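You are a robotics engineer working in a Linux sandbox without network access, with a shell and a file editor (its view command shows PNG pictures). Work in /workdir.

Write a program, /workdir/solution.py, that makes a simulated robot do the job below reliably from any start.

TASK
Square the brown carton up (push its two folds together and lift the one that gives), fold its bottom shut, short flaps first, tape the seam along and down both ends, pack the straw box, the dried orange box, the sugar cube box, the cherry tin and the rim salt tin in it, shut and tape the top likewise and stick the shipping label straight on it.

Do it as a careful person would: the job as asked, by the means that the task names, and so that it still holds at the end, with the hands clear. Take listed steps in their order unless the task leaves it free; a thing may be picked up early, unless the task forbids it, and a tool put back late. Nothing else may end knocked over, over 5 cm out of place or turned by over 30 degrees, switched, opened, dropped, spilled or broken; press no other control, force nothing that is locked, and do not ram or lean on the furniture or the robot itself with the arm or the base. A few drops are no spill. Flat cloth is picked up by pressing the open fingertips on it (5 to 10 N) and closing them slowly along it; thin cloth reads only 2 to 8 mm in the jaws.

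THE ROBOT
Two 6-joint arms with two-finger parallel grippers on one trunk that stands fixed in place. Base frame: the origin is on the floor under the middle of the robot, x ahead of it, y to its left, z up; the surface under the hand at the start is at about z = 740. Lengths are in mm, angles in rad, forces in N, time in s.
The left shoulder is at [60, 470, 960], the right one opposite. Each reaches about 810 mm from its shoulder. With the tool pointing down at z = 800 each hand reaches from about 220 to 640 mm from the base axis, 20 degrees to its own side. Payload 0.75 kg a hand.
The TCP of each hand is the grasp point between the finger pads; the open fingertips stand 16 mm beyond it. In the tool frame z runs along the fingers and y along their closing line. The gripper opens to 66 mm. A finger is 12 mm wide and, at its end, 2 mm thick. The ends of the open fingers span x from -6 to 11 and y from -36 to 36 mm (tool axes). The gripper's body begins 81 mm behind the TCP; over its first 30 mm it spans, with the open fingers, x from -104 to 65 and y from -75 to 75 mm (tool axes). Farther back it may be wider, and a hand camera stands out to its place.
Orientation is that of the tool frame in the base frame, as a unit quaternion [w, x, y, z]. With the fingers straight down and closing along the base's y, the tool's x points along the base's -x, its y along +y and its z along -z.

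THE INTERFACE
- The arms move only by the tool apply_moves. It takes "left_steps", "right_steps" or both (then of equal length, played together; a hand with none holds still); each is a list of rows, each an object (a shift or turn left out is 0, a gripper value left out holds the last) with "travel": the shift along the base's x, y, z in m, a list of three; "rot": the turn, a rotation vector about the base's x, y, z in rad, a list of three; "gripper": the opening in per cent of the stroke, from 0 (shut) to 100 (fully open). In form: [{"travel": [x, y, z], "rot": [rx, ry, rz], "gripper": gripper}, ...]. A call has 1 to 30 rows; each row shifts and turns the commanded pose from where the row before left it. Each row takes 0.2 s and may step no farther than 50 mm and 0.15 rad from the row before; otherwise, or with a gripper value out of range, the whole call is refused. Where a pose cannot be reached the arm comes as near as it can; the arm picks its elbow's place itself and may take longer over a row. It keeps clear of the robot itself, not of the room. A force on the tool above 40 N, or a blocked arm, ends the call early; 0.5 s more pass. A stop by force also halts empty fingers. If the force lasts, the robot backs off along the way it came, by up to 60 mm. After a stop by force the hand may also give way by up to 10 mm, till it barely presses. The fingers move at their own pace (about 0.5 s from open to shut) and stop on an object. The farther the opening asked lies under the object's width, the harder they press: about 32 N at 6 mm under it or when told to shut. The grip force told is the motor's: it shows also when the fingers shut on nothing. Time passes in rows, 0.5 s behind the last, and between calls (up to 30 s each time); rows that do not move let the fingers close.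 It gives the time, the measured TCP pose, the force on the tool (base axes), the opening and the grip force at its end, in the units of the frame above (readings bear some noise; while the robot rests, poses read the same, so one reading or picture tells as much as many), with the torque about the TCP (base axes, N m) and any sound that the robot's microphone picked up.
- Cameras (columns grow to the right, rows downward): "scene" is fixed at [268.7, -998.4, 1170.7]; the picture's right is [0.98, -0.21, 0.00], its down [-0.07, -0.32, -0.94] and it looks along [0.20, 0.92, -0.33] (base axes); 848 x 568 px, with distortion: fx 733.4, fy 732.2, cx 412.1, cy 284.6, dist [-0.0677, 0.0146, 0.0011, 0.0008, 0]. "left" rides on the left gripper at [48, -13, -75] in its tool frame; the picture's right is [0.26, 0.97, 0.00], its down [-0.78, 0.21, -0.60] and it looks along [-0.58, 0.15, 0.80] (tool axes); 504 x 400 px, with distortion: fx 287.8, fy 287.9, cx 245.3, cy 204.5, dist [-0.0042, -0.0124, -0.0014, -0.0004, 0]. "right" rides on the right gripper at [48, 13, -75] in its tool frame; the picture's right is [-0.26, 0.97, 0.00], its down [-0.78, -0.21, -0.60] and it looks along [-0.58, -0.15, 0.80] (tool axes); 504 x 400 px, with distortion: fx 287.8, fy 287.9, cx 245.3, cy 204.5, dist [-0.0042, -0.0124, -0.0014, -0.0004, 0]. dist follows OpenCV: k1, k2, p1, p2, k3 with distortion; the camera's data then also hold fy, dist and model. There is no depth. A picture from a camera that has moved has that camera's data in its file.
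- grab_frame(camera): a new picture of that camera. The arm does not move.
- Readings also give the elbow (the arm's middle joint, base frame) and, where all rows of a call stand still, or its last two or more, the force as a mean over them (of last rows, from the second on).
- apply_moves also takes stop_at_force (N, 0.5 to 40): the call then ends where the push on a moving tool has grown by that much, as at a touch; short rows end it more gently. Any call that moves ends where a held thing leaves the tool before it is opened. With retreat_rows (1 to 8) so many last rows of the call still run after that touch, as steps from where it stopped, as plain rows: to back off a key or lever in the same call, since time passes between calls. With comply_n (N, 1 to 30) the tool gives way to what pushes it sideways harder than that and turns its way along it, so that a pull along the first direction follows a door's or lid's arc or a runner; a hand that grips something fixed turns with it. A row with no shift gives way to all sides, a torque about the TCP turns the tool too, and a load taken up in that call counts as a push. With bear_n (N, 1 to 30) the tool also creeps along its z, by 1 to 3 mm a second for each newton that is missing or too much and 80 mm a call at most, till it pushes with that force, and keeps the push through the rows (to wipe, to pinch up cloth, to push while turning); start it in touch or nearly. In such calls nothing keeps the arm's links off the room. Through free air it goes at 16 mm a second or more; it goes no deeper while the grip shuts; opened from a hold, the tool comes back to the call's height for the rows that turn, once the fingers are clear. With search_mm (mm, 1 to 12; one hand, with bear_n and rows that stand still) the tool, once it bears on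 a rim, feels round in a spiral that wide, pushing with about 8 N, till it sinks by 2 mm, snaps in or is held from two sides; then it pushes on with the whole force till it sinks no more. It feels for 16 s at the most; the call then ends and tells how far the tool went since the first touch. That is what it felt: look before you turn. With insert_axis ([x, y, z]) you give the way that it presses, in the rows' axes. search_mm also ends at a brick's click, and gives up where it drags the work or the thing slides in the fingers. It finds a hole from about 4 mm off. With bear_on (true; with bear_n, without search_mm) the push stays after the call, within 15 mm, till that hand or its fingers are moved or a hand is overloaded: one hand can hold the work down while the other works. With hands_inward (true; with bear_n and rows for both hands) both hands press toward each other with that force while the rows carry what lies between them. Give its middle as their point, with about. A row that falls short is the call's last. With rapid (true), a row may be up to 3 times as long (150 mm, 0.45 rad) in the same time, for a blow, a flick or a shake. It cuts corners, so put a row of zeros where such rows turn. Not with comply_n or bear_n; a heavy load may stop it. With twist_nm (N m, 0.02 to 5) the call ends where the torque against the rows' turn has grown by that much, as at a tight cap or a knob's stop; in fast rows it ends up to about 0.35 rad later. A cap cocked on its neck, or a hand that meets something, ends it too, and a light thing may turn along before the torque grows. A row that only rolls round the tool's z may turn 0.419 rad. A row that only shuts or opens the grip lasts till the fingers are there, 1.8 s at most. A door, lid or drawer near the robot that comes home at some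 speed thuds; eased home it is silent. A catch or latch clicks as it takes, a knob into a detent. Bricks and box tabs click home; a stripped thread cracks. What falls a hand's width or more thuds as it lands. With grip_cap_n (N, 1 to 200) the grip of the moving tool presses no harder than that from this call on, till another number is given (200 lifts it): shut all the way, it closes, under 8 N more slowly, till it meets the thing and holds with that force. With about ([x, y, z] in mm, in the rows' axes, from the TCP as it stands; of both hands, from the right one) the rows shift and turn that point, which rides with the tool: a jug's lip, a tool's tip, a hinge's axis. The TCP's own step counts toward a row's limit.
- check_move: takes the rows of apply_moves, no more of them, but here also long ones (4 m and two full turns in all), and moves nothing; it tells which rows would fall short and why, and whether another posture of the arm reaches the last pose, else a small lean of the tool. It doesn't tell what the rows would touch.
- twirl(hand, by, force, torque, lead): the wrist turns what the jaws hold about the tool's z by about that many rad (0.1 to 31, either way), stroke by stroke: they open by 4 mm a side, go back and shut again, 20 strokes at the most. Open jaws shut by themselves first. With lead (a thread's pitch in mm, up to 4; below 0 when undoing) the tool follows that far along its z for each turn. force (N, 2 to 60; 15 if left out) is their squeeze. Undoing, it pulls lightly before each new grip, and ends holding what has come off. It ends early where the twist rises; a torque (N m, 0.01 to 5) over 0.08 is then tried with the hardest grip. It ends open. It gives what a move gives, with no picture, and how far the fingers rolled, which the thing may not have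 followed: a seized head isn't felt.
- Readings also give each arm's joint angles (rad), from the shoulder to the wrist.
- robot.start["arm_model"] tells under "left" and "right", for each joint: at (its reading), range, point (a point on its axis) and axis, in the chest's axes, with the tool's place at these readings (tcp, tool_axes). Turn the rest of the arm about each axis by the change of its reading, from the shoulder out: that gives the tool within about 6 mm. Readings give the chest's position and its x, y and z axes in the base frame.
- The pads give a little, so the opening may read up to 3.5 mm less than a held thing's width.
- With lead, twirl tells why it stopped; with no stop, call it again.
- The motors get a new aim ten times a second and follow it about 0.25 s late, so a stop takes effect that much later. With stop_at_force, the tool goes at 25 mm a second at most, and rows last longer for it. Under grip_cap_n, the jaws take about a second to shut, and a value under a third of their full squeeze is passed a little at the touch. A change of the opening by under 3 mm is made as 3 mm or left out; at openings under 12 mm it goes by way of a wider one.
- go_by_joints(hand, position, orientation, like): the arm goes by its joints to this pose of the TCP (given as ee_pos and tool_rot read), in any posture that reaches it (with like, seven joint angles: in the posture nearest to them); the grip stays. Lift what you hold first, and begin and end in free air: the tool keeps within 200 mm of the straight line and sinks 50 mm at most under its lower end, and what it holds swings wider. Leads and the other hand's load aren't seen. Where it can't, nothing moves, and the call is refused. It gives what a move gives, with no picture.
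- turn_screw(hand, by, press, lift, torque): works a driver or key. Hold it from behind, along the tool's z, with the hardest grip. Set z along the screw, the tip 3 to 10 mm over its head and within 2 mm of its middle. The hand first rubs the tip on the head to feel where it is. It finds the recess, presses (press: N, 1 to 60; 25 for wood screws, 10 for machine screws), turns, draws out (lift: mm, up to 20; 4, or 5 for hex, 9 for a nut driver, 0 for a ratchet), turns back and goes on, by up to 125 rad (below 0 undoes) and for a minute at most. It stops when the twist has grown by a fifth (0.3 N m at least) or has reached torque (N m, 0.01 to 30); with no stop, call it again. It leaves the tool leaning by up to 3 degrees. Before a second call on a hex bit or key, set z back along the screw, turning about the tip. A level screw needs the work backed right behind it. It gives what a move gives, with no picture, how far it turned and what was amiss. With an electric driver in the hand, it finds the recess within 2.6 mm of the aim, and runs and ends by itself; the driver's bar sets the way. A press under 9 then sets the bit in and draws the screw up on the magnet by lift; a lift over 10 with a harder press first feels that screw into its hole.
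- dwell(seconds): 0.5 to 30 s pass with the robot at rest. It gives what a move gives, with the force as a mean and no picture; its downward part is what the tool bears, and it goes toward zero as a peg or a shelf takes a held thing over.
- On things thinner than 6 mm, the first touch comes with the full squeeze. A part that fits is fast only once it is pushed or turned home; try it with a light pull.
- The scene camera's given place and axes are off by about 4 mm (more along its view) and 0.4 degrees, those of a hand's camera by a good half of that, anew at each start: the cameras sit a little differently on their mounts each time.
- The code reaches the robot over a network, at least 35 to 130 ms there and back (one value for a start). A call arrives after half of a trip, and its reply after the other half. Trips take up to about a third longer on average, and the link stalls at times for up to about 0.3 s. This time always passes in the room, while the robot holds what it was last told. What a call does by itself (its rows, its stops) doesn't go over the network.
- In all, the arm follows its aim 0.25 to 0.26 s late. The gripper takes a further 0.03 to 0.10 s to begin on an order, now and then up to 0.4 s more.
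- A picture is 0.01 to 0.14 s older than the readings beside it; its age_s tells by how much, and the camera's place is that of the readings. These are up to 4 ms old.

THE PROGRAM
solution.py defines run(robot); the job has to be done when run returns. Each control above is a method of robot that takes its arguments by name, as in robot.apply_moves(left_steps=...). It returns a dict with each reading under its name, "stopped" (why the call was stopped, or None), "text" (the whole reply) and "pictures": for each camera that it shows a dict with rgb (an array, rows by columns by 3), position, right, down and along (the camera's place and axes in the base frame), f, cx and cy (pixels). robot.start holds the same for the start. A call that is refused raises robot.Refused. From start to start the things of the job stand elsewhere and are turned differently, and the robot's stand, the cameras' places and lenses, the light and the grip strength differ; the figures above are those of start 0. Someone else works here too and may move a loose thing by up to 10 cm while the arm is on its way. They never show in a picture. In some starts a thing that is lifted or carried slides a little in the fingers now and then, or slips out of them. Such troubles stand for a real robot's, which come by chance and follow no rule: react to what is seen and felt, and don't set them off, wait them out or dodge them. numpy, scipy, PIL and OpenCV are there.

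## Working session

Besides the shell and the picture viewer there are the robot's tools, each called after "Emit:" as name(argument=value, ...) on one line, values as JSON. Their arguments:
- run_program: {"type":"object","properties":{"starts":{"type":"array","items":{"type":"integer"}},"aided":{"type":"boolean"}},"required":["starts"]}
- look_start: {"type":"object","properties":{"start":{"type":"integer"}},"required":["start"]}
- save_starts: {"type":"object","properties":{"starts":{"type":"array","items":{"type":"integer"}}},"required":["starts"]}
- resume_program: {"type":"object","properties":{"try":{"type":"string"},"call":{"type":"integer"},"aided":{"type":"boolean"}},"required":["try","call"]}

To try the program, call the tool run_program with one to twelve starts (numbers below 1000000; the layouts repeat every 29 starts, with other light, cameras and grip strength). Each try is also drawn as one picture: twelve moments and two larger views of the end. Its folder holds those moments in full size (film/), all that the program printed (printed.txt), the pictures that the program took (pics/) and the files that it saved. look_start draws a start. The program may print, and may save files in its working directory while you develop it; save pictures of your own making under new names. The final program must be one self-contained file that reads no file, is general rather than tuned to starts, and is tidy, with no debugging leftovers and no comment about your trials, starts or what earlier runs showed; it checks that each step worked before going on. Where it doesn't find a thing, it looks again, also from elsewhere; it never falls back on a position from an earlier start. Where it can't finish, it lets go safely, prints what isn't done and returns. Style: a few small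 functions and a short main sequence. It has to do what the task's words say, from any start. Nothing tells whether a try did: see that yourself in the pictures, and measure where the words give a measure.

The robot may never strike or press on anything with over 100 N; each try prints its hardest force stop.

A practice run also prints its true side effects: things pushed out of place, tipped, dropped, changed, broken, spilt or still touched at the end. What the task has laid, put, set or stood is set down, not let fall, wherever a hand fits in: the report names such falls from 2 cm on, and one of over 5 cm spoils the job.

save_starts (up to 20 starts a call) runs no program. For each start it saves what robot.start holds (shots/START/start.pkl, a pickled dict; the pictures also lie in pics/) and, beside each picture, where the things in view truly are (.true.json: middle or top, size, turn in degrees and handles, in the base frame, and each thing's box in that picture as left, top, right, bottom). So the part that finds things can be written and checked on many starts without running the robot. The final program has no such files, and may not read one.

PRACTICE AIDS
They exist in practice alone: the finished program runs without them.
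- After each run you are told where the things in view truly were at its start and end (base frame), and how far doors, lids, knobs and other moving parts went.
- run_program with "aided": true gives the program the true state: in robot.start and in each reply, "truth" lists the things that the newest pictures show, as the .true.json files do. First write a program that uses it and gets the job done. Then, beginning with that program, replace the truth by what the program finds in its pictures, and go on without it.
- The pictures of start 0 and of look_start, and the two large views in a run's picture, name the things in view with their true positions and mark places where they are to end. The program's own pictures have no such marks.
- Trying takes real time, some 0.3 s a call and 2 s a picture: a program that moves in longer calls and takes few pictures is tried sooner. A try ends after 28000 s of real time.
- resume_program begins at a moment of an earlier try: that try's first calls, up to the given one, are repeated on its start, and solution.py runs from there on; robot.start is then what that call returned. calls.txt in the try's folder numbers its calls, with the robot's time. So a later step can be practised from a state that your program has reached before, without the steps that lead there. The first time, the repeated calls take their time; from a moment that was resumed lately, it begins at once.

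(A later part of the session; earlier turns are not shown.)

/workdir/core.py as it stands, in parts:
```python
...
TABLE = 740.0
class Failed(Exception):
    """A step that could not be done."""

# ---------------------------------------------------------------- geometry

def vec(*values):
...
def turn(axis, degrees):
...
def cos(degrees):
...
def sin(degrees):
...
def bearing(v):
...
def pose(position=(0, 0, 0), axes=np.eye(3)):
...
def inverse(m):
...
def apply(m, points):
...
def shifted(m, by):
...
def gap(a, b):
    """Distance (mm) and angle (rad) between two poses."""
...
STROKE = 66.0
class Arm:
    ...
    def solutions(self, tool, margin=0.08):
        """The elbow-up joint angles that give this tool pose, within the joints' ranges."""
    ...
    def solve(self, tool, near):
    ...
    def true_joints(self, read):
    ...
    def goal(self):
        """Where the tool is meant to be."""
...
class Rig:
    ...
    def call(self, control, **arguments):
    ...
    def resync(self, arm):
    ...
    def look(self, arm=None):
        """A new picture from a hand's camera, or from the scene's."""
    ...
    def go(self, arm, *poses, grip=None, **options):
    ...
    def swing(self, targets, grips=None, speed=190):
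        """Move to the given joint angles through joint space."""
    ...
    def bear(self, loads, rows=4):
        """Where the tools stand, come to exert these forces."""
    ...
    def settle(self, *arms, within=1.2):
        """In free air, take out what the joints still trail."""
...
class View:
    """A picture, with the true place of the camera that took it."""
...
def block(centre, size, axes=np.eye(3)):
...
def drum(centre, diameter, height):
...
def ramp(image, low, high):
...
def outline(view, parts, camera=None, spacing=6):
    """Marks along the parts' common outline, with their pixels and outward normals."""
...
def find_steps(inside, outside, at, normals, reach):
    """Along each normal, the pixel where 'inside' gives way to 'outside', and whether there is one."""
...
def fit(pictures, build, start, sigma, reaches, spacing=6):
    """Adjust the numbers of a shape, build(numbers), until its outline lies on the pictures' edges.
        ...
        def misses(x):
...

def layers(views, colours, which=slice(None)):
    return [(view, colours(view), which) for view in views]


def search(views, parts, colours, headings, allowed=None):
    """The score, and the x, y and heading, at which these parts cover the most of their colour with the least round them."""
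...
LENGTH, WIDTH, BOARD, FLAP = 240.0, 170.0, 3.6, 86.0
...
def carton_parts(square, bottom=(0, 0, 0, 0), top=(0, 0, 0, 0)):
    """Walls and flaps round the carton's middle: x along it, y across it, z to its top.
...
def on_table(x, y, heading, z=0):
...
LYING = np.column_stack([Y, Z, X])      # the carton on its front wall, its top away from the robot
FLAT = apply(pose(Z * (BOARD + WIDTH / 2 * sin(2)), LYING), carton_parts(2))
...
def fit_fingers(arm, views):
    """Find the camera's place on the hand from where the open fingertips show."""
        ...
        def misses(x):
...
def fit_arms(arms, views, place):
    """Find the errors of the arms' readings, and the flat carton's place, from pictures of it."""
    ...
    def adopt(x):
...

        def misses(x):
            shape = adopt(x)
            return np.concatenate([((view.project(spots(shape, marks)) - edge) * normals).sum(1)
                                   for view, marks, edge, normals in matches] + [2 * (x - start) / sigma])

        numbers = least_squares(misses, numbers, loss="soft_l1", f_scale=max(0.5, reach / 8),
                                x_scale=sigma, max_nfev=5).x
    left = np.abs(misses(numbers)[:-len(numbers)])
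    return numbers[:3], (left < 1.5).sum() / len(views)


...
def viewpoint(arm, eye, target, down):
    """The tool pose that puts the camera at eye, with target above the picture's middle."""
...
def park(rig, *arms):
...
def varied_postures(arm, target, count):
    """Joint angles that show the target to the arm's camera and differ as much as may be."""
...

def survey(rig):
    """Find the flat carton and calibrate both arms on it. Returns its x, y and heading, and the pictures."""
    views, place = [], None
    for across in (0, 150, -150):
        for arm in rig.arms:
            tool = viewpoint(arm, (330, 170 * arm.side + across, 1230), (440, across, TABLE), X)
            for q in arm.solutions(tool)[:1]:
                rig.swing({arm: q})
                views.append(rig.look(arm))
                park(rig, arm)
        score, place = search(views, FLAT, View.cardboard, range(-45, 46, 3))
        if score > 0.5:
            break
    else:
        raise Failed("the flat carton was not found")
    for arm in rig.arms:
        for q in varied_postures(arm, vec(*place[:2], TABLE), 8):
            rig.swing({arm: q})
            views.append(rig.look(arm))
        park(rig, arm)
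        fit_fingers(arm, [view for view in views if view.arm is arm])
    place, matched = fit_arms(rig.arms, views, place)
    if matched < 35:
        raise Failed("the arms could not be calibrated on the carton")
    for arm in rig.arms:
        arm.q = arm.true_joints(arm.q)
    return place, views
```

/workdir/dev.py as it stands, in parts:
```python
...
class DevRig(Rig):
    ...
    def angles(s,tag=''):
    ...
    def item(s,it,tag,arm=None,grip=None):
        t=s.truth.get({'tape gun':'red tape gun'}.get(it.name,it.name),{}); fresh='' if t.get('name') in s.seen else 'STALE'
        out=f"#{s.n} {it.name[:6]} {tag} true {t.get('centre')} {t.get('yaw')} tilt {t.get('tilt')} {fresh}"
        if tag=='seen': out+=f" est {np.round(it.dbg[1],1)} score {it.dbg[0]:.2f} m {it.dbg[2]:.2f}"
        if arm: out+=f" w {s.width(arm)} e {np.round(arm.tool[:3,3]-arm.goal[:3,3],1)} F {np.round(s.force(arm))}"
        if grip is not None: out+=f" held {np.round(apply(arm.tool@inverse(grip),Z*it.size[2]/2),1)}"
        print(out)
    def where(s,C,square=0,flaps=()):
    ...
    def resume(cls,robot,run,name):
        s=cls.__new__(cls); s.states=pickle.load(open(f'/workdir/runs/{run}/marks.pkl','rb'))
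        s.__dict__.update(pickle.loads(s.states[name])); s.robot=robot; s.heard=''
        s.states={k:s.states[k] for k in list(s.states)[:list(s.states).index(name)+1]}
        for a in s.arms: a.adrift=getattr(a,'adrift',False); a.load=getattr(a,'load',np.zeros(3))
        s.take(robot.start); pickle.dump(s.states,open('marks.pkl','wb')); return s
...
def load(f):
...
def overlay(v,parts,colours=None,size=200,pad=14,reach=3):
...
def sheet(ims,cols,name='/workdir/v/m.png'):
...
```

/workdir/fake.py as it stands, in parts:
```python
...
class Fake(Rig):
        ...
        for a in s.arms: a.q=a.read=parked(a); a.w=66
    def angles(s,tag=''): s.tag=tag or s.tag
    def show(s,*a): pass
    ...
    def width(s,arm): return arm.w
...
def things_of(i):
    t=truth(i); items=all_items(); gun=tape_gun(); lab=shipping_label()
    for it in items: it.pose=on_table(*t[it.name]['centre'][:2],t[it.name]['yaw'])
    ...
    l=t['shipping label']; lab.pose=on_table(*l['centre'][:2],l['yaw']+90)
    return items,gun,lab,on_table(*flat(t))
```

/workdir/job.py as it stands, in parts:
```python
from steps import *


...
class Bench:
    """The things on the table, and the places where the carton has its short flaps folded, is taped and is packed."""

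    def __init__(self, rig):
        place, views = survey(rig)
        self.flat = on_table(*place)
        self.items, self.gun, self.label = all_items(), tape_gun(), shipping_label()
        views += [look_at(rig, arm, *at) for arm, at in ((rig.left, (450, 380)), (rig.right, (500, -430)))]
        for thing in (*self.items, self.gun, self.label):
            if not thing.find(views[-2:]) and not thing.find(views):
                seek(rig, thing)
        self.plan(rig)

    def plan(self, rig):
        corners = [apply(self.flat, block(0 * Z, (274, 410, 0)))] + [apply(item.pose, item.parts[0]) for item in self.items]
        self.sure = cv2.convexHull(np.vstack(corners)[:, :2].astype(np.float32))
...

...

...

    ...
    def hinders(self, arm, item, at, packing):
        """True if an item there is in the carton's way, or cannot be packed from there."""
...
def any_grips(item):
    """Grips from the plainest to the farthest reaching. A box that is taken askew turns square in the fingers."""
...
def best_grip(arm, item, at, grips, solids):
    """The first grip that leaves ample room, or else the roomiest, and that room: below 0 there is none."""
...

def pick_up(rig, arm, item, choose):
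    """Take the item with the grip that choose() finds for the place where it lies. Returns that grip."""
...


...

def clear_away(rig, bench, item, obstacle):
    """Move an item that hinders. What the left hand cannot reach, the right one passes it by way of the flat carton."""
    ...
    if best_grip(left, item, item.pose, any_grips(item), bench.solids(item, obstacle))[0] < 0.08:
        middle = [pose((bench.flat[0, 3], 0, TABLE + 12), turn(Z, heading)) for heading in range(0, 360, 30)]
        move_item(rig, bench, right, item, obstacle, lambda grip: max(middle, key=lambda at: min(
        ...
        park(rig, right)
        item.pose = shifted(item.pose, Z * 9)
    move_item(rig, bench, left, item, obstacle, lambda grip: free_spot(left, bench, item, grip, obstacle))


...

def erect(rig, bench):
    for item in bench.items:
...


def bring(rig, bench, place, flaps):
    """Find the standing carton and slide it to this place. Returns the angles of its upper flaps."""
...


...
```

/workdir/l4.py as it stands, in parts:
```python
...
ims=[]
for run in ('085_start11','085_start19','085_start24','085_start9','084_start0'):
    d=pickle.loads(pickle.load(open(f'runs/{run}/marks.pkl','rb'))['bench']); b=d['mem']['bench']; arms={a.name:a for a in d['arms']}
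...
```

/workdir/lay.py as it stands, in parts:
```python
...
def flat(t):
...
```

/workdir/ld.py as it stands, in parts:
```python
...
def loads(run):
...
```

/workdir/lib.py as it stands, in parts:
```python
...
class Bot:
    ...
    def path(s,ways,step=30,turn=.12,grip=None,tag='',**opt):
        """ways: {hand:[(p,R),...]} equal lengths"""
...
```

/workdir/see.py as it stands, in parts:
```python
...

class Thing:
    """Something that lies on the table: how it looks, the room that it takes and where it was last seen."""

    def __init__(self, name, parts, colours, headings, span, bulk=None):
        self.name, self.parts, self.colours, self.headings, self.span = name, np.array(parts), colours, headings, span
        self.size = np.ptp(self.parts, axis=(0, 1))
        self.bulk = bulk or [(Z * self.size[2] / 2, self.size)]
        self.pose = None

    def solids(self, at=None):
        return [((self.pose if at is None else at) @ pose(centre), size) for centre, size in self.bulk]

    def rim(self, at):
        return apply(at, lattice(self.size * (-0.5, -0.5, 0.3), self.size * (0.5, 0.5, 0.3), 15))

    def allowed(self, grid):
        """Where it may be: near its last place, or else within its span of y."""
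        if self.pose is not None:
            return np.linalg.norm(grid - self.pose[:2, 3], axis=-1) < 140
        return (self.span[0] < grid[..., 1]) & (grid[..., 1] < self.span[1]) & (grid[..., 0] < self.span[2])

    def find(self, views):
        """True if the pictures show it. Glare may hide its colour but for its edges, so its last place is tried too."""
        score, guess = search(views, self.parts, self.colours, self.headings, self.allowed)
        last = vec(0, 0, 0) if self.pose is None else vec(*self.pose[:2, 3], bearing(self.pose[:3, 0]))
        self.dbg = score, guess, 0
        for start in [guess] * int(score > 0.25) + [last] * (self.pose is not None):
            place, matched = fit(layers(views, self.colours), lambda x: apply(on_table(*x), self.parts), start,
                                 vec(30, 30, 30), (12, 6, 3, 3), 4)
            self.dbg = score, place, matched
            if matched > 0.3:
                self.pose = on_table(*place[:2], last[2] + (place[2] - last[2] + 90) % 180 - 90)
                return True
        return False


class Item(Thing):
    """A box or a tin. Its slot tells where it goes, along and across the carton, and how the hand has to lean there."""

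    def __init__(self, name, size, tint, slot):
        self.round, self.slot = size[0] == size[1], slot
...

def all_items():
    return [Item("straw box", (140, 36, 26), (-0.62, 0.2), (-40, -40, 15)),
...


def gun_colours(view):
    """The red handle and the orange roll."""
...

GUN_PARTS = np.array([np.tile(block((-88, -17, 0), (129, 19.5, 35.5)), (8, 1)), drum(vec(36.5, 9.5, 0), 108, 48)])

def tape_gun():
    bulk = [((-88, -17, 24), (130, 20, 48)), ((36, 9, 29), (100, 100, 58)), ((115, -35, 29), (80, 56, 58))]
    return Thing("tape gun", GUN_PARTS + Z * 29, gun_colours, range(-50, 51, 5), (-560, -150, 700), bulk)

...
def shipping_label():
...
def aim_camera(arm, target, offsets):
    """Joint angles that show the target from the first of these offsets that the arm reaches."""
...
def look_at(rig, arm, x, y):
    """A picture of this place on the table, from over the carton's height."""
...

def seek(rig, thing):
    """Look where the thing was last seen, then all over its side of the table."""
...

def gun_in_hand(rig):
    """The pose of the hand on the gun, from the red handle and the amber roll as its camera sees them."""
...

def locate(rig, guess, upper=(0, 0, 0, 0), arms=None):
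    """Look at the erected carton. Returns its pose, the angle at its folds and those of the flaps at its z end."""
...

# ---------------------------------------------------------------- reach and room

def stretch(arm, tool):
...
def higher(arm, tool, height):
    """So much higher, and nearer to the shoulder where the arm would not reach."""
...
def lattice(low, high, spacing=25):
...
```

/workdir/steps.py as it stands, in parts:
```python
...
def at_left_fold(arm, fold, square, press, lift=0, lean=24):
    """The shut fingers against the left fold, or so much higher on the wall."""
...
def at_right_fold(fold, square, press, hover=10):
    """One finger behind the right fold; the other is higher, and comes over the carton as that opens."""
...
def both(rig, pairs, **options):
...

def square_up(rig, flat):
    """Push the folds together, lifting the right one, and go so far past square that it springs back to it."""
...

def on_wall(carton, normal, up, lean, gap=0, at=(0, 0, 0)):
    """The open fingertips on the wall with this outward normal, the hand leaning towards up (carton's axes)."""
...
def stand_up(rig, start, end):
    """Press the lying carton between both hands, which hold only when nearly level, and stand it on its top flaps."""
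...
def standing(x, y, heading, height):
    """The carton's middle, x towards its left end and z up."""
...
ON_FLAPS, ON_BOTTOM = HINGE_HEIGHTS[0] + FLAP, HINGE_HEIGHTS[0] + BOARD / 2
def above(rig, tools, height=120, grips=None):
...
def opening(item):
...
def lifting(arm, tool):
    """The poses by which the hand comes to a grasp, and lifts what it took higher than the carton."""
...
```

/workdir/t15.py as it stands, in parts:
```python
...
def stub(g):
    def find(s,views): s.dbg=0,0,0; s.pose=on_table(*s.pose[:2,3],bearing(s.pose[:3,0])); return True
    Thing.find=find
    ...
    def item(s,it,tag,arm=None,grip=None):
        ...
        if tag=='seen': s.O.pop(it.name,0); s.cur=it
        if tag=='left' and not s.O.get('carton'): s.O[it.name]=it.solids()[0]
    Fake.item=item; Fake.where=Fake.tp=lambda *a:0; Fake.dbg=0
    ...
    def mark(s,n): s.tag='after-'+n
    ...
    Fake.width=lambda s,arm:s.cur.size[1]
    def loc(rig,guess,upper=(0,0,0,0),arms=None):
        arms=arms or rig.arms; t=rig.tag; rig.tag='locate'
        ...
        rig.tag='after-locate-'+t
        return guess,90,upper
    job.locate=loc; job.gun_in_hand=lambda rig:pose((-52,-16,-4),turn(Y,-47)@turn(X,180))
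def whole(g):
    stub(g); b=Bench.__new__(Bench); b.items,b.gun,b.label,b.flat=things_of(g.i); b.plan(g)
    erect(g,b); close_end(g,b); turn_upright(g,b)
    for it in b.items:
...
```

View /workdir/v/m.png

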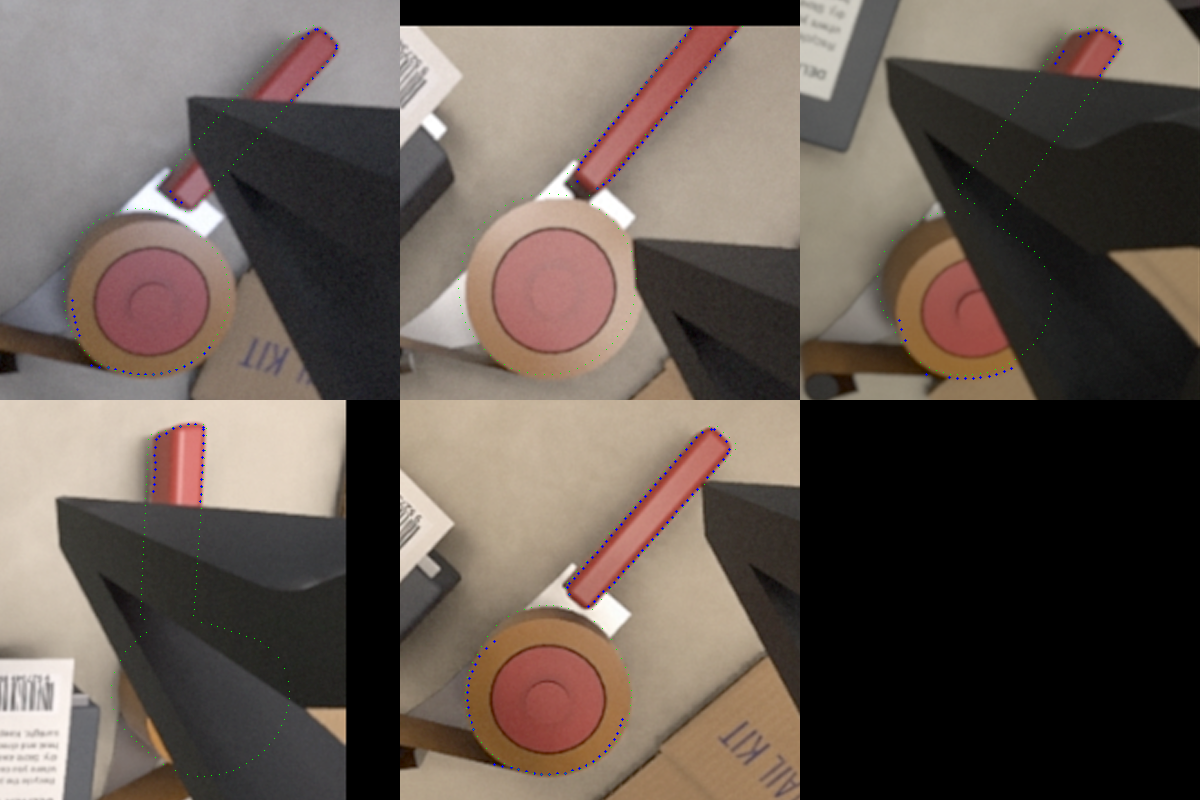

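```bash
cd /workdir && cp core.py core_085.py && cp see.py see_085.py && cp steps.py steps_085.py && cp job.py job_085.py && python3 - <<'EOF'
import re
def sub(f,a,b,n=1):
    s=open(f).read(); assert s.count(a)>=1,(f,a); open(f,'w').write(s.replace(a,b) if n==0 else s.replace(a,b,n))

# ---- core: survey checks that the carton lay still
sub('core.py','''    left = np.abs(misses(numbers)[:-len(numbers)])
    return numbers[:3], (left < 1.5).sum() / len(views)
''','''    parts = adopt(numbers)
    return numbers[:3], min(agreement(view, *image, parts) for view, image in zip(views, images))
''')
sub('core.py','''def layers(views''','''def agreement(view, inside, outside, parts):
    """The share of the parts' visible outline that lies on an edge of the picture; 1 if next to none is visible."""
    _, at, normals = outline(view, parts)
    found, edge = find_steps(inside, outside, at, normals, 3)
    seen = (map_coordinates(inside + outside, [at[:, 1], at[:, 0]], order=0) > 0.5).sum()
    return (found & (np.linalg.norm(edge - at, axis=1) < 2)).sum() / seen if seen > 30 else 1


def layers(views''')
s=open('core.py').read(); s=s[:s.index('def survey(rig):')]+'''def overview(rig, arm, across):
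    tool = viewpoint(arm, (330, 170 * arm.side + across, 1230), (440, across, TABLE), X)
    rig.swing({arm: min(arm.solutions(tool), key=lambda q: -q[4], default=arm.q)})
    view = rig.look(arm)
    park(rig, arm)
    return view


def survey(rig):
    """Find the flat carton and calibrate both arms on it. Returns its pose, and the pictures."""
    views = []
    for across in (0, 150, -150):
        views += [overview(rig, arm, across) for arm in rig.arms]
        score, place = search(views, FLAT, View.cardboard, range(-45, 46, 3))
        if score > 0.5:
            break
    else:
        raise Failed("the flat carton was not found")
    for arm in rig.arms:
        for q in varied_postures(arm, vec(*place[:2], TABLE), 8):
            rig.swing({arm: q})
            views.append(rig.look(arm))
        park(rig, arm)
        fit_fingers(arm, [view for view in views if view.arm is arm])
    views.append(overview(rig, rig.left, across))
    place, agreed = fit_arms(rig.arms, views, place)
    for arm in rig.arms:
        arm.q = arm.true_joints(arm.q)
    print('survey agreement', round(agreed, 2))
    if agreed < 0.45:
        raise Failed("the pictures of the flat carton do not agree")
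    return on_table(*place), views
'''; open('core.py','w').write(s)
sub('core.py','''# ---------------------------------------------------------------- geometry
''','''def persist(tries, step, recover):
    """Do a step; each time that it fails, recover and begin it again."""
    for attempt in range(tries - 1):
        try:
            return step(attempt)
        except Failed as trouble:
            print(f"Trying again, as {trouble}.")
            recover()
    return step(tries - 1)


# ---------------------------------------------------------------- geometry
''')

# ---- see
s=open('see.py').read()
a,b=s.index('class Thing:'),s.index('def all_items')
s=s[:a]+'''class Thing:
    """Something that lies on the table: how it looks, the room that it takes and where it was last seen."""

    def __init__(self, name, parts, colours, headings, span, bulk=None):
        self.name, self.colours, self.span, self.bulk = name, colours, span, bulk
        self.shapes = [(np.array(parts), headings)]
        self.parts, self.headings = self.shapes[0]
        self.pose, self.floor = None, 0

    @property
    def size(self):
        return np.ptp(self.parts, axis=(0, 1))

    def solids(self):
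        return [(self.pose @ pose(centre), size) for centre, size in self.bulk or [(Z * self.size[2] / 2, self.size)]]

    def rim(self, at):
        return apply(at, lattice(self.size * (-0.5, -0.5, 0.3), self.size * (0.5, 0.5, 0.3), 15))

    def allowed(self, grid):
        """Where it may be: near its last place, or else within its span of y and short of the leaflet."""
        if self.pose is not None:
            return np.linalg.norm(grid - self.pose[:2, 3], axis=-1) < 140
        return (self.span[0] < grid[..., 1]) & (grid[..., 1] < self.span[1]) & (grid[..., 0] < self.span[2])

    def find(self, views, tumbled=False):
        """True if the pictures show it. Glare may hide its colour but for its edges, so its last place is tried too."""
        last = vec(0, 0, 0) if self.pose is None else vec(*self.pose[:2, 3], bearing(self.pose[:3, 0]))
        best = 0.3, None, None
        self.dbg = 0, last, 0
        for parts, headings in self.shapes if tumbled else [(self.parts, self.headings)]:
            score, guess = search(views, parts, self.colours, headings, self.allowed)
            for start in [guess] * int(score > 0.25) + [last] * (self.pose is not None):
                place, matched = fit(layers(views, self.colours), lambda x: apply(on_table(*x, self.floor), parts),
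                                     start, vec(30, 30, 30), (12, 6, 3, 3), 4)
                if matched > best[0]:
                    best = matched, place, (parts, headings); self.dbg = score, place, matched
        _, place, shape = best
        if shape:
            self.parts, self.headings = shape
            self.pose = on_table(*place[:2], last[2] + (place[2] - last[2] + 90) % 180 - 90, self.floor)
        return shape is not None


class Item(Thing):
    """A box or a tin. Its slot tells where it goes, along and across the carton, and how the hand has to lean there."""

    def __init__(self, name, size, tint, slot):
        (length, width, height), headings = size, range(-90, 90, 10)
        if length == width:
            shapes = [(drum(0 * Z, width, height), [0]), (drum(0 * Z, width, height)[:, [0, 2, 1]], headings)]
        else:
            shapes = [(block(0 * Z, sides), headings) for sides in (size, (length, height, width), (width, height, length))]
        super().__init__(name, [], methodcaller("tinted", *tint), None, (-160, 720, 800))
        self.shapes = [(np.array([corners + Z * corners[:, 2].max()]), headings) for corners, headings in shapes]
        (self.parts, self.headings), self.slot = self.shapes[0], slot

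    @property
    def round(self):
        return len(self.headings) == 1


'''+s[b:]
a,b=s.index('def gun_colours'),s.index('GUN_PARTS =')
s=s[:a]+'''def red(view):
    inside = ramp(-view.green, 0.08, 0.22) * ramp(view.bright, 22, 35)
    return inside, (1 - inside) * ramp(view.bright, 45, 60)


'''+s[b:]
s=s.replace('''    return Thing("tape gun", GUN_PARTS + Z * 29, gun_colours,''','''    handle, hub = GUN_PARTS[0] + Z * 29, drum(vec(36.5, 9.5, 55), 74, 3)
    return Thing("tape gun", [handle, hub], red,''')
a,b=s.index('def seek('),s.index('def gun_in_hand')
s=s[:a]+'''def seek(rig, thing, tumbled=False):
    """Look where the thing was last seen, then all over its side of the table."""
    arm = rig.left if thing.span[1] > 0 else rig.right
    views, last = [], thing.pose
    for by in [] if last is None else [(0, 0), (-70, 70), (-70, -70)]:
        views.append(look_at(rig, arm, *last[:2, 3] + by))
        if len(views) > tumbled and thing.find(views[-1 - tumbled:], tumbled):
            return
    thing.pose, thing.floor = None, 0
    for x, y in (450, 330), (580, 150), (600, 450), (350, 520), (330, 200), (560, -50), (350, -50):
        views.append(look_at(rig, arm, x, y * arm.side))
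        if thing.find(views[-1:]) or thing.find(views[-1:], True):
            return
    thing.pose = last
    raise Failed(f"the {thing.name} was not found")


'''+s[b:]
a,b=s.index('def locate('),s.index('# ---------------------------------------------------------------- reach and room')
s=s[:a]+'''def locate(rig, guess, upper=(0, 0, 0, 0), arms=None, squares=(90,)):
    """Look at the carton. Returns its pose, the angle at its folds and those of the flaps at its z end."""
    lying, arms, views = guess[2, 1] > 0.5, arms or rig.arms, []
    lower = [90 * (guess[2, 3] < TABLE + 70 and not lying)] * 4

    def placed(x):
        height = TABLE + BOARD + WIDTH / 2 * sin(x[3]) if lying else guess[2, 3]
        return pose((*guess[:2, 3] + x[:2], height), turn(Z, x[2]) @ guess[:3, :3])

    def fitted(dx, dy, square):
        return fit(layers(views, View.cardboard), lambda x: apply(placed(x), carton_parts(x[3], lower, x[4:])),
                   vec(dx, dy, 0, square, *upper), vec(30, 30, 10, 10, 4, 4, 4, 4), (30, 15, 7, 3, 3), 9)

    for back, aside, lookers in (60, 230, arms), (130, 120, arms[-1:]), (-20, 290, arms):
        offsets = [vec(-back - more, aside + more, 330) for more in (0, 50, 100)]
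        rig.swing({arm: aim_camera(arm, guess[:3, 3], offsets * vec(1, arm.side, 1)) for arm in lookers},
                  {arm: STROKE for arm in lookers})
        views += [rig.look(arm) for arm in lookers]
        if len(views) > 1:
            x, matched = fitted(0, 0, squares[0])
            if matched < 0.62:
                x, matched = max((fitted(dx, dy, square) for square in squares for dx in (-55, 0, 55) for dy in (-55, 0, 55)),
                                 key=lambda result: result[1])
            rig.dbg = x, matched
            if matched > 0.5:
                return placed(x), x[3], x[4:]
    raise Failed("the carton was not found where it should be")


'''+s[b:]
open('see.py','w').write(s)

# ---- steps: square_up
s=open('steps.py').read()
a,b=s.index('def square_up('),s.index('def on_wall(')
s=s[:a]+'''def lying(square):
    """The carton's middle, from its left fold on the table."""
    return pose((0, -LENGTH / 2 - WIDTH / 2 * cos(square), BOARD + WIDTH / 2 * sin(square)), LYING)


def fold_way(rig, fold, first):
    """Where the left fold is to be at each angle: it slides so far that both hands reach."""
    def slid(square, by):
        return fold @ pose(-Y * by * np.interp(cos(square), (cos(85), cos(np.clip(first, 35, 80))), (1, 0)))

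    slide = min(range(0 if first > 20 else 40, 171, 10), key=lambda by: max(
        stretch(rig.left, at_left_fold(rig.left, slid(85, by), 85, 0)), stretch(rig.right, at_right_fold(slid(85, by), 135, 0))))
    return lambda square: slid(square, slide)


def push_folds(rig, fold, first, force):
    """Push the folds together and lift the right one, till the carton is nearly square."""
    left, right = rig.arms

    def hands(square, press=0):
        return at_left_fold(left, fold(square), square, press), at_right_fold(fold(square), square, press)

    def squeeze(force):
        return {left: (-fold(0)[:3, 1] - 0.25 * Z) * force, right: fold(0)[:3, 1] * force}

    wide = hands(first, -7)
    inside = at_left_fold(left, fold(0), first, -16, 22), shifted(hands(first, 25 if first < 20 else -7)[1], Z * 22)
    rig.swing({arm: arm.solve(higher(arm, tool, 120), arm.q) for arm, tool in zip(rig.arms, inside)}, {left: 0, right: STROKE})
    both(rig, [inside])
    both(rig, [(at_left_fold(left, fold(0), first, -12, 14), shifted(wide[1], Z * 20)),
               (at_left_fold(left, fold(0), first, -8, 9), shifted(wide[1], Z * 15))], speed=40)
    rig.settle(left, right)
    both(rig, [wide, hands(first)], speed=40); rig.angles('touch')
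    if first < 20:
        rig.bear(squeeze(force), 6); rig.angles('pressed')
        apart = (left.tool - right.tool)[:3, 3] - np.subtract(*hands(first))[:3, 3]
        both(rig, [hands(square) for square in (6, 10)], speed=25); rig.angles('10')
        both(rig, [hands(square) for square in (15, 20, 25)], speed=40); rig.angles('25')
        both(rig, [hands(square) for square in (30, 35)], speed=70, loads=squeeze(0.6 * force)); rig.angles('35')
        print('apart', np.round(apart @ fold(0)[:3, :3], 1), np.round(((left.tool - right.tool)[:3, 3] - np.subtract(*hands(35))[:3, 3]) @ fold(0)[:3, :3], 1))
        both(rig, [hands(40, 2), hands(45, 3)], speed=70, loads=squeeze(0)); rig.angles('45')
    both(rig, [hands(square, 3) for square in np.linspace(max(first, 50), 85, 8)], speed=70); rig.angles('85')


def square_up(rig, carton, first, force):
    """Open the carton from this angle, and go so far past square that it springs back to it. Returns its pose."""
    left, right = rig.arms
    fold = fold_way(rig, carton @ inverse(lying(first)), first)
    push_folds(rig, fold, first, force)
    end = fold(85)
    rig.go(right, at_right_fold(end, 85, 2, -7), speed=40)
    rig.go(left, at_left_fold(left, end, 85, -7, 4), at_left_fold(left, end, 85, 0, 45, 44), speed=60)
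    both(rig, [(at_left_fold(left, end, a, 50 * cos(a) - 2, 45, 44), at_right_fold(end, a, 3, -7))
               for a in range(90, 106, 5)], speed=50); rig.angles('105')
    rig.go(left, shifted(left.goal, end[:3, 1] * 130 + Z * 100))
    rig.go(right, *(at_right_fold(end, a, 0, -7) for a in range(110, 136, 5)), speed=70); rig.angles('135')
    rig.call("dwell", seconds=11)
    rig.go(right, *(at_right_fold(end, a, -2, -3) for a in range(130, 89, -5)), speed=70)
    rig.go(right, at_right_fold(end, 90, -10, 60), speed=40)
    return end @ lying(90)


'''+s[b:]
open('steps.py','w').write(s)
EOF
cat > l5.py <<'EOF'
from dev import *
from job import *
import glob
ims=[]
for run in ('085_start11','085_start19','085_start24','085_start9','084_start0'):
    d=pickle.loads(pickle.load(open(f'runs/{run}/marks.pkl','rb'))['bench']); arms={a.name:a for a in d['arms']}; T=d['truth']['red tape gun']
    fs=sorted(glob.glob(f'runs/{run}/p_0[0-4]*right.pkl')); out=[]
    for f in fs:
        v=load(f); v.arm=arms[v.arm.name]; v.place(); g=tape_gun()
        if g.find([v]): out.append(f'{g.dbg[0]:.2f}/{g.dbg[2]:.2f}:{np.round(g.dbg[1]-(*T["centre"][:2],T["yaw"]))}'); last=v,g
    print(run,' '.join(out)); v,g=last
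    ims.append(overlay(v,apply(g.pose,g.parts),g.colours,300))
sheet(ims,5)
EOF
python3 l5.py
```

```text
Traceback (most recent call last):
  File "/workdir/l5.py", line 6, in <module>
    d=pickle.loads(pickle.load(open(f'runs/{run}/marks.pkl','rb'))['bench']); arms={a.name:a for a in d['arms']}; T=d['truth']['red tape gun']
AttributeError: Can't get attribute 'gun_colours' on <module 'see' from '/workdir/see.py'>
```

```bash
cd /workdir && sed -i '3a import see; see.gun_colours=None' l5.py && python3 l5.py
```

```text
085_start11 0.35/0.84:[ 3.  6. -0.] 0.62/0.91:[ 4.  6. -0.] 0.37/0.79:[7. 6. 2.] 0.88/0.79:[4. 5. 0.] 0.72/1.02:[4. 6. 0.] 0.32/0.97:[7. 5. 1.] 0.34/0.96:[6. 4. 1.] 0.79/0.70:[ 4.  5. -1.] 0.74/0.81:[3. 7. 1.]
085_start19 0.59/0.97:[ 12. -13.  25.] 0.68/0.86:[ 2.  1. -0.] 0.54/0.40:[105. 251.  53.] 0.69/0.79:[ 3.  0. -1.] 0.51/0.51:[ 95. 258.  47.] 0.84/0.79:[4. 1. 0.]
085_start24 0.48/0.93:[1. 2. 1.] 0.64/0.74:[ 2.  2. -3.] 0.67/0.52:[2. 1. 1.] 0.84/0.97:[1. 1. 1.] 0.27/0.54:[-23.  -5.   1.] 0.75/0.66:[-1.  5. -6.] 0.33/0.93:[3. 4. 1.] 0.36/0.76:[ 1. -0.  1.] 0.46/0.76:[1. 3. 0.]
085_start9 0.28/0.97:[-3. -3. -0.] 0.59/0.65:[-2. -1. -0.] 0.51/0.70:[-3. -2. -0.] 0.80/0.93:[-6. -2.  1.] 0.87/0.88:[-4. -2.  0.] 0.80/0.91:[-4. -2. -0.]
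084_start0 0.61/0.90:[ 2. -0. -3.] 0.33/0.68:[ 5. -3.  0.] 0.78/0.96:[ 2. -2.  0.] 0.67/0.61:[ 1.  1. -9.] 0.87/0.96:[ 4. -3. -0.]
```

View /workdir/v/m.png

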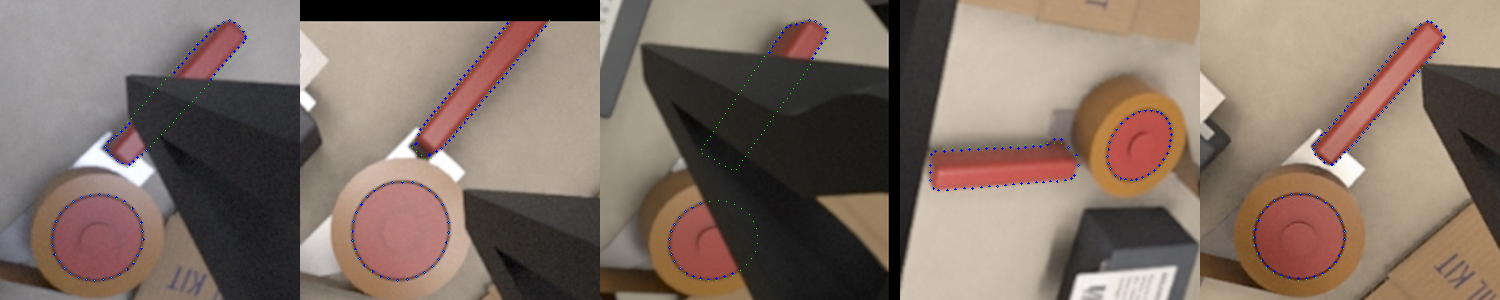

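```bash
cd /workdir && python3 - <<'EOF'
def sub(f,a,b,n=1):
    s=open(f).read(); assert s.count(a)>=1,(f,a); open(f,'w').write(s.replace(a,b) if n==0 else s.replace(a,b,n))
sub('see.py','''headings, span, bulk=None):
        self.name, self.colours, self.span, self.bulk = name, colours, span, bulk''','''headings, span, bulk=None, least=0.3):
        self.name, self.colours, self.span, self.bulk, self.least = name, colours, span, bulk, least''')
sub('see.py','best = 0.3, None, None','best = self.least, None, None')
sub('see.py','int(score > 0.25)','int(score > self.least - 0.05)')
sub('see.py','(-560, -150, 700), bulk)','(-560, -150, 700), bulk, 0.55)')

s=open('job.py').read()
a,b=s.index('    def __init__(self, rig):'),s.index('    def plan(')
s=s[:a]+'''    def __init__(self, rig):
        self.flat, views = persist(3, lambda attempt: survey(rig), lambda: park(rig, *rig.arms))
        self.items, self.gun, self.label = all_items(), tape_gun(), shipping_label()
        views += [look_at(rig, arm, *at) for arm, at in ((rig.left, (450, 380)), (rig.right, (500, -430)))]
        for thing in (*self.items, self.gun, self.label):
            if not thing.find(views[-2:]) and not thing.find(views):
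                seek(rig, thing)
        self.gun_home = self.gun.pose
        self.plan(rig)

'''+s[b:]
a,b=s.index('def pick_up('),s.index('def clear_away(')
s=s[:a]+'''def withdraw(rig, *arms):
    """Let go, lift the hands straight off and park them."""
    for arm in arms:
        rig.resync(arm)
        with suppress(Failed):
            rig.grip(arm, min(STROKE, rig.width(arm) + 14), grip_cap_n=200)
            rig.go(arm, *(higher(arm, arm.goal, max(0, 1010 - arm.goal[2, 3]) * share) for share in (0.3, 1)))
    park(rig, *arms)


def pick_up(rig, arm, item, choose):
    """Take the item with the grip that choose() finds for the place where it lies. Returns that grip."""
    for _ in range(4):
        grip, expected = choose(), item.pose
        way = lifting(arm, item.pose @ grip)
        above(rig, {arm: way[-1]}, 0, {arm: STROKE})
        rig.go(arm, way[0], speed=180)
        found = item.find([rig.look(arm)]); rig.item(item, 'seen')
        if not found:
            rig.go(arm, way[-1], speed=180)
            seek(rig, item, True)
        if np.all(np.less(gap(expected, item.pose), (12, 0.2))):
            break
        rig.go(arm, higher(arm, arm.goal, 90), speed=180)
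    way = lifting(arm, item.pose @ grip)
    if not found:
        above(rig, {arm: way[-1]}, 0, {arm: STROKE})
    rig.go(arm, way[0], way[1], grip=STROKE if grip[1, 1] ** 2 < 0.9 and not item.round else opening(item))
    rig.settle(arm)
    rig.go(arm, way[2], speed=60)
    rig.settle(arm, within=2.5)
    rig.grip(arm, 0, grip_cap_n=12); rig.item(item, 'gripped', arm, grip)
    if abs(rig.width(arm) - item.size[1] - 2) > 9:
        raise Failed(f"the fingers missed the {item.name}")
    rig.go(arm, shifted(way[2], Z * 10), speed=50)
    rig.go(arm, *way[3:], grip_cap_n=200); rig.item(item, 'lifted', arm, grip)
    return grip


def set_down(rig, arm, item, way):
    """Follow the way to its end, let go there and come back."""
    above(rig, {arm: way[0]}, 0)
    rig.go(arm, way[1])
    rig.settle(arm, within=2)
    rig.go(arm, *way[2:-1], speed=90)
    rig.settle(arm); rig.item(item, 'over', arm)
    rig.go(arm, way[-1], speed=50); rig.item(item, 'down', arm)
    rig.grip(arm, rig.width(arm) + 14)
    rig.go(arm, *way[-2::-1]); rig.item(item, 'left', arm)


def move_item(rig, bench, arm, item, obstacle, spot):
    def choose():
        room, grip = best_grip(arm, item, item.pose, any_grips(item), bench.solids(item, obstacle))
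        if room < 0.03:
            raise Failed(f"the {item.name} is out of reach")
        return grip

    grip = pick_up(rig, arm, item, choose)
    target = spot(grip)
    way = lifting(arm, shifted(target @ grip, Z))
    set_down(rig, arm, item, [way[5], way[0], way[1], way[2]])
    item.pose, item.floor = target, target[2, 3] - TABLE
    seek(rig, item)


def recover_item(rig, item):
    withdraw(rig, *rig.arms)
    seek(rig, item, True); rig.item(item, 'seen'); print(item.size)


'''+s[b:]
s=s.replace("pose((bench.flat[0, 3], 0, TABLE + 12), turn(Z, heading))","on_table(bench.flat[0, 3], 0, heading, 11)").replace("        item.pose = shifted(item.pose, Z * 9)\n","")
a,b=s.index('def erect('),s.index('def bring(')
s=s[:a]+'''def make_room(rig, bench):
    def clear(item):
        if bench.hinders(rig.left, item, item.pose, bench.packing):
            clear_away(rig, bench, item, (bench.flat, (274, 410, 20)))

    for item in bench.items:
        persist(4, lambda attempt: clear(item), lambda: recover_item(rig, item))
    park(rig, *rig.arms); rig.mark('cleared')


def erect(rig, bench):
    carton, squares = bench.flat @ pose(Y * (LENGTH + WIDTH) / 2) @ lying(2), (2, 30)
    for attempt in range(5):
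        carton, square, _ = locate(rig, carton, squares=squares); rig.where(carton, square)
        if square > 80:
            break
        first = square if square > 12 else 2
        try:
            carton, squares = square_up(rig, carton, first, 21 + 2 * attempt), (92, 60, 30, 2)
        except Failed as trouble:
            print(f"Trying again, as {trouble}.")
            withdraw(rig, *rig.arms)
            squares = (2, 30, 60, 92)
    else:
        raise Failed("the carton could not be squared up")
    bench.carton = carton; rig.mark('square')
    bench.carton = standing(*bench.short, ON_FLAPS)
    stand_up(rig, carton, bench.carton); rig.mark('stood')


'''+s[b:]
s=s.replace("from steps import *","from steps import *\nfrom contextlib import suppress")
open('job.py','w').write(s)
sub('steps.py','fold = fold_way(rig, carton @ inverse(lying(first)), first)','''fold = carton @ inverse(lying(first))
    fold = fold_way(rig, shifted(fold, Z * (TABLE - fold[2, 3])), first)''')
EOF
cat > solution.py <<'EOF'
import sys; sys.path.insert(0,'/workdir')
from gun import *
from job import *
def run(robot):
    g=DevRig(robot); b=g.mem['bench']=Bench(g)
    print(np.round(b.flat[:2,3]),np.round([b.short,b.taping,b.packing]).tolist()); g.mark('bench')
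    make_room(g,b); erect(g,b)
    b.carton,sq,fl=locate(g,b.carton); g.where(b.carton,sq,fl)
EOF
python3 - <<'EOF'
s=open('/workdir/t15.py').read()
s=s.replace("def find(s,views):","def find(s,views,t=0):").replace("on_table(*s.pose[:2,3],bearing(s.pose[:3,0]))","on_table(*s.pose[:2,3],bearing(s.pose[:3,0]),s.floor)")
s=s.replace("def loc(rig,guess,upper=(0,0,0,0),arms=None):","def loc(rig,guess,upper=(0,0,0,0),arms=None,squares=(90,)):").replace("return guess,90,upper","return guess,squares[0],upper").replace("    erect(g,b); close_end","    make_room(g,b); erect(g,b); close_end").replace("b.plan(g)","b.plan(g); b.gun_home=b.gun.pose")
s=s.replace("if tag=='left' and not s.O.get('carton'): s.O[it.name]=it.solids()[0]","")
open('/workdir/t15.py','w').write(s)
s=open('/workdir/fake.py').read()
s=s.replace("items,gun,lab,on_table","items,gun,lab,on_table").replace("    def angles(s,tag=''): s.tag","    def resync(s,a): pass\n    def angles(s,tag=''): s.tag")
open('/workdir/fake.py','w').write(s)
EOF
time OMP_NUM_THREADS=1 OPENBLAS_NUM_THREADS=1 python3 t15.py
```

```text
   r-platform/flip@above 5:0 24:0 
   l-jointstep/pick_up@dri-gripped 6:2 
   r-roll/push_folds@after-locate-after-cleared 6:-9 11:-20 24:-16 
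   r-handle/flip@above 7:4 
   r-reach/square_up@105 9:5 
   l-leaflet/pick_up@rim-seen 10:0 
   l-leaflet/pick_up@sug-gripped 11:-2 
   l-range/push_folds@45 12:5 
   r-leaflet/pick_up@sug-seen 19:-2 
   r-handle/push_folds@after-locate-after-cleared 21:-9 
   l-leaflet/pick_up@sug-seen 22:4 27:2 
   r-roll/push_folds@pressed 22:0 
   r-roll/flip@down 24:-13 
   l-range/pick_up@rim-seen 26:5 
real	1m4.301s
user	2m4.190s
sys	0m0.188s
```

```bash
cd /workdir && sed -i 's/grip\[1, 1\] \*\* 2 < 0.9 and/grip[1, 1] ** 2 < 0.95 and/' job.py
```

```text
(no output)
```

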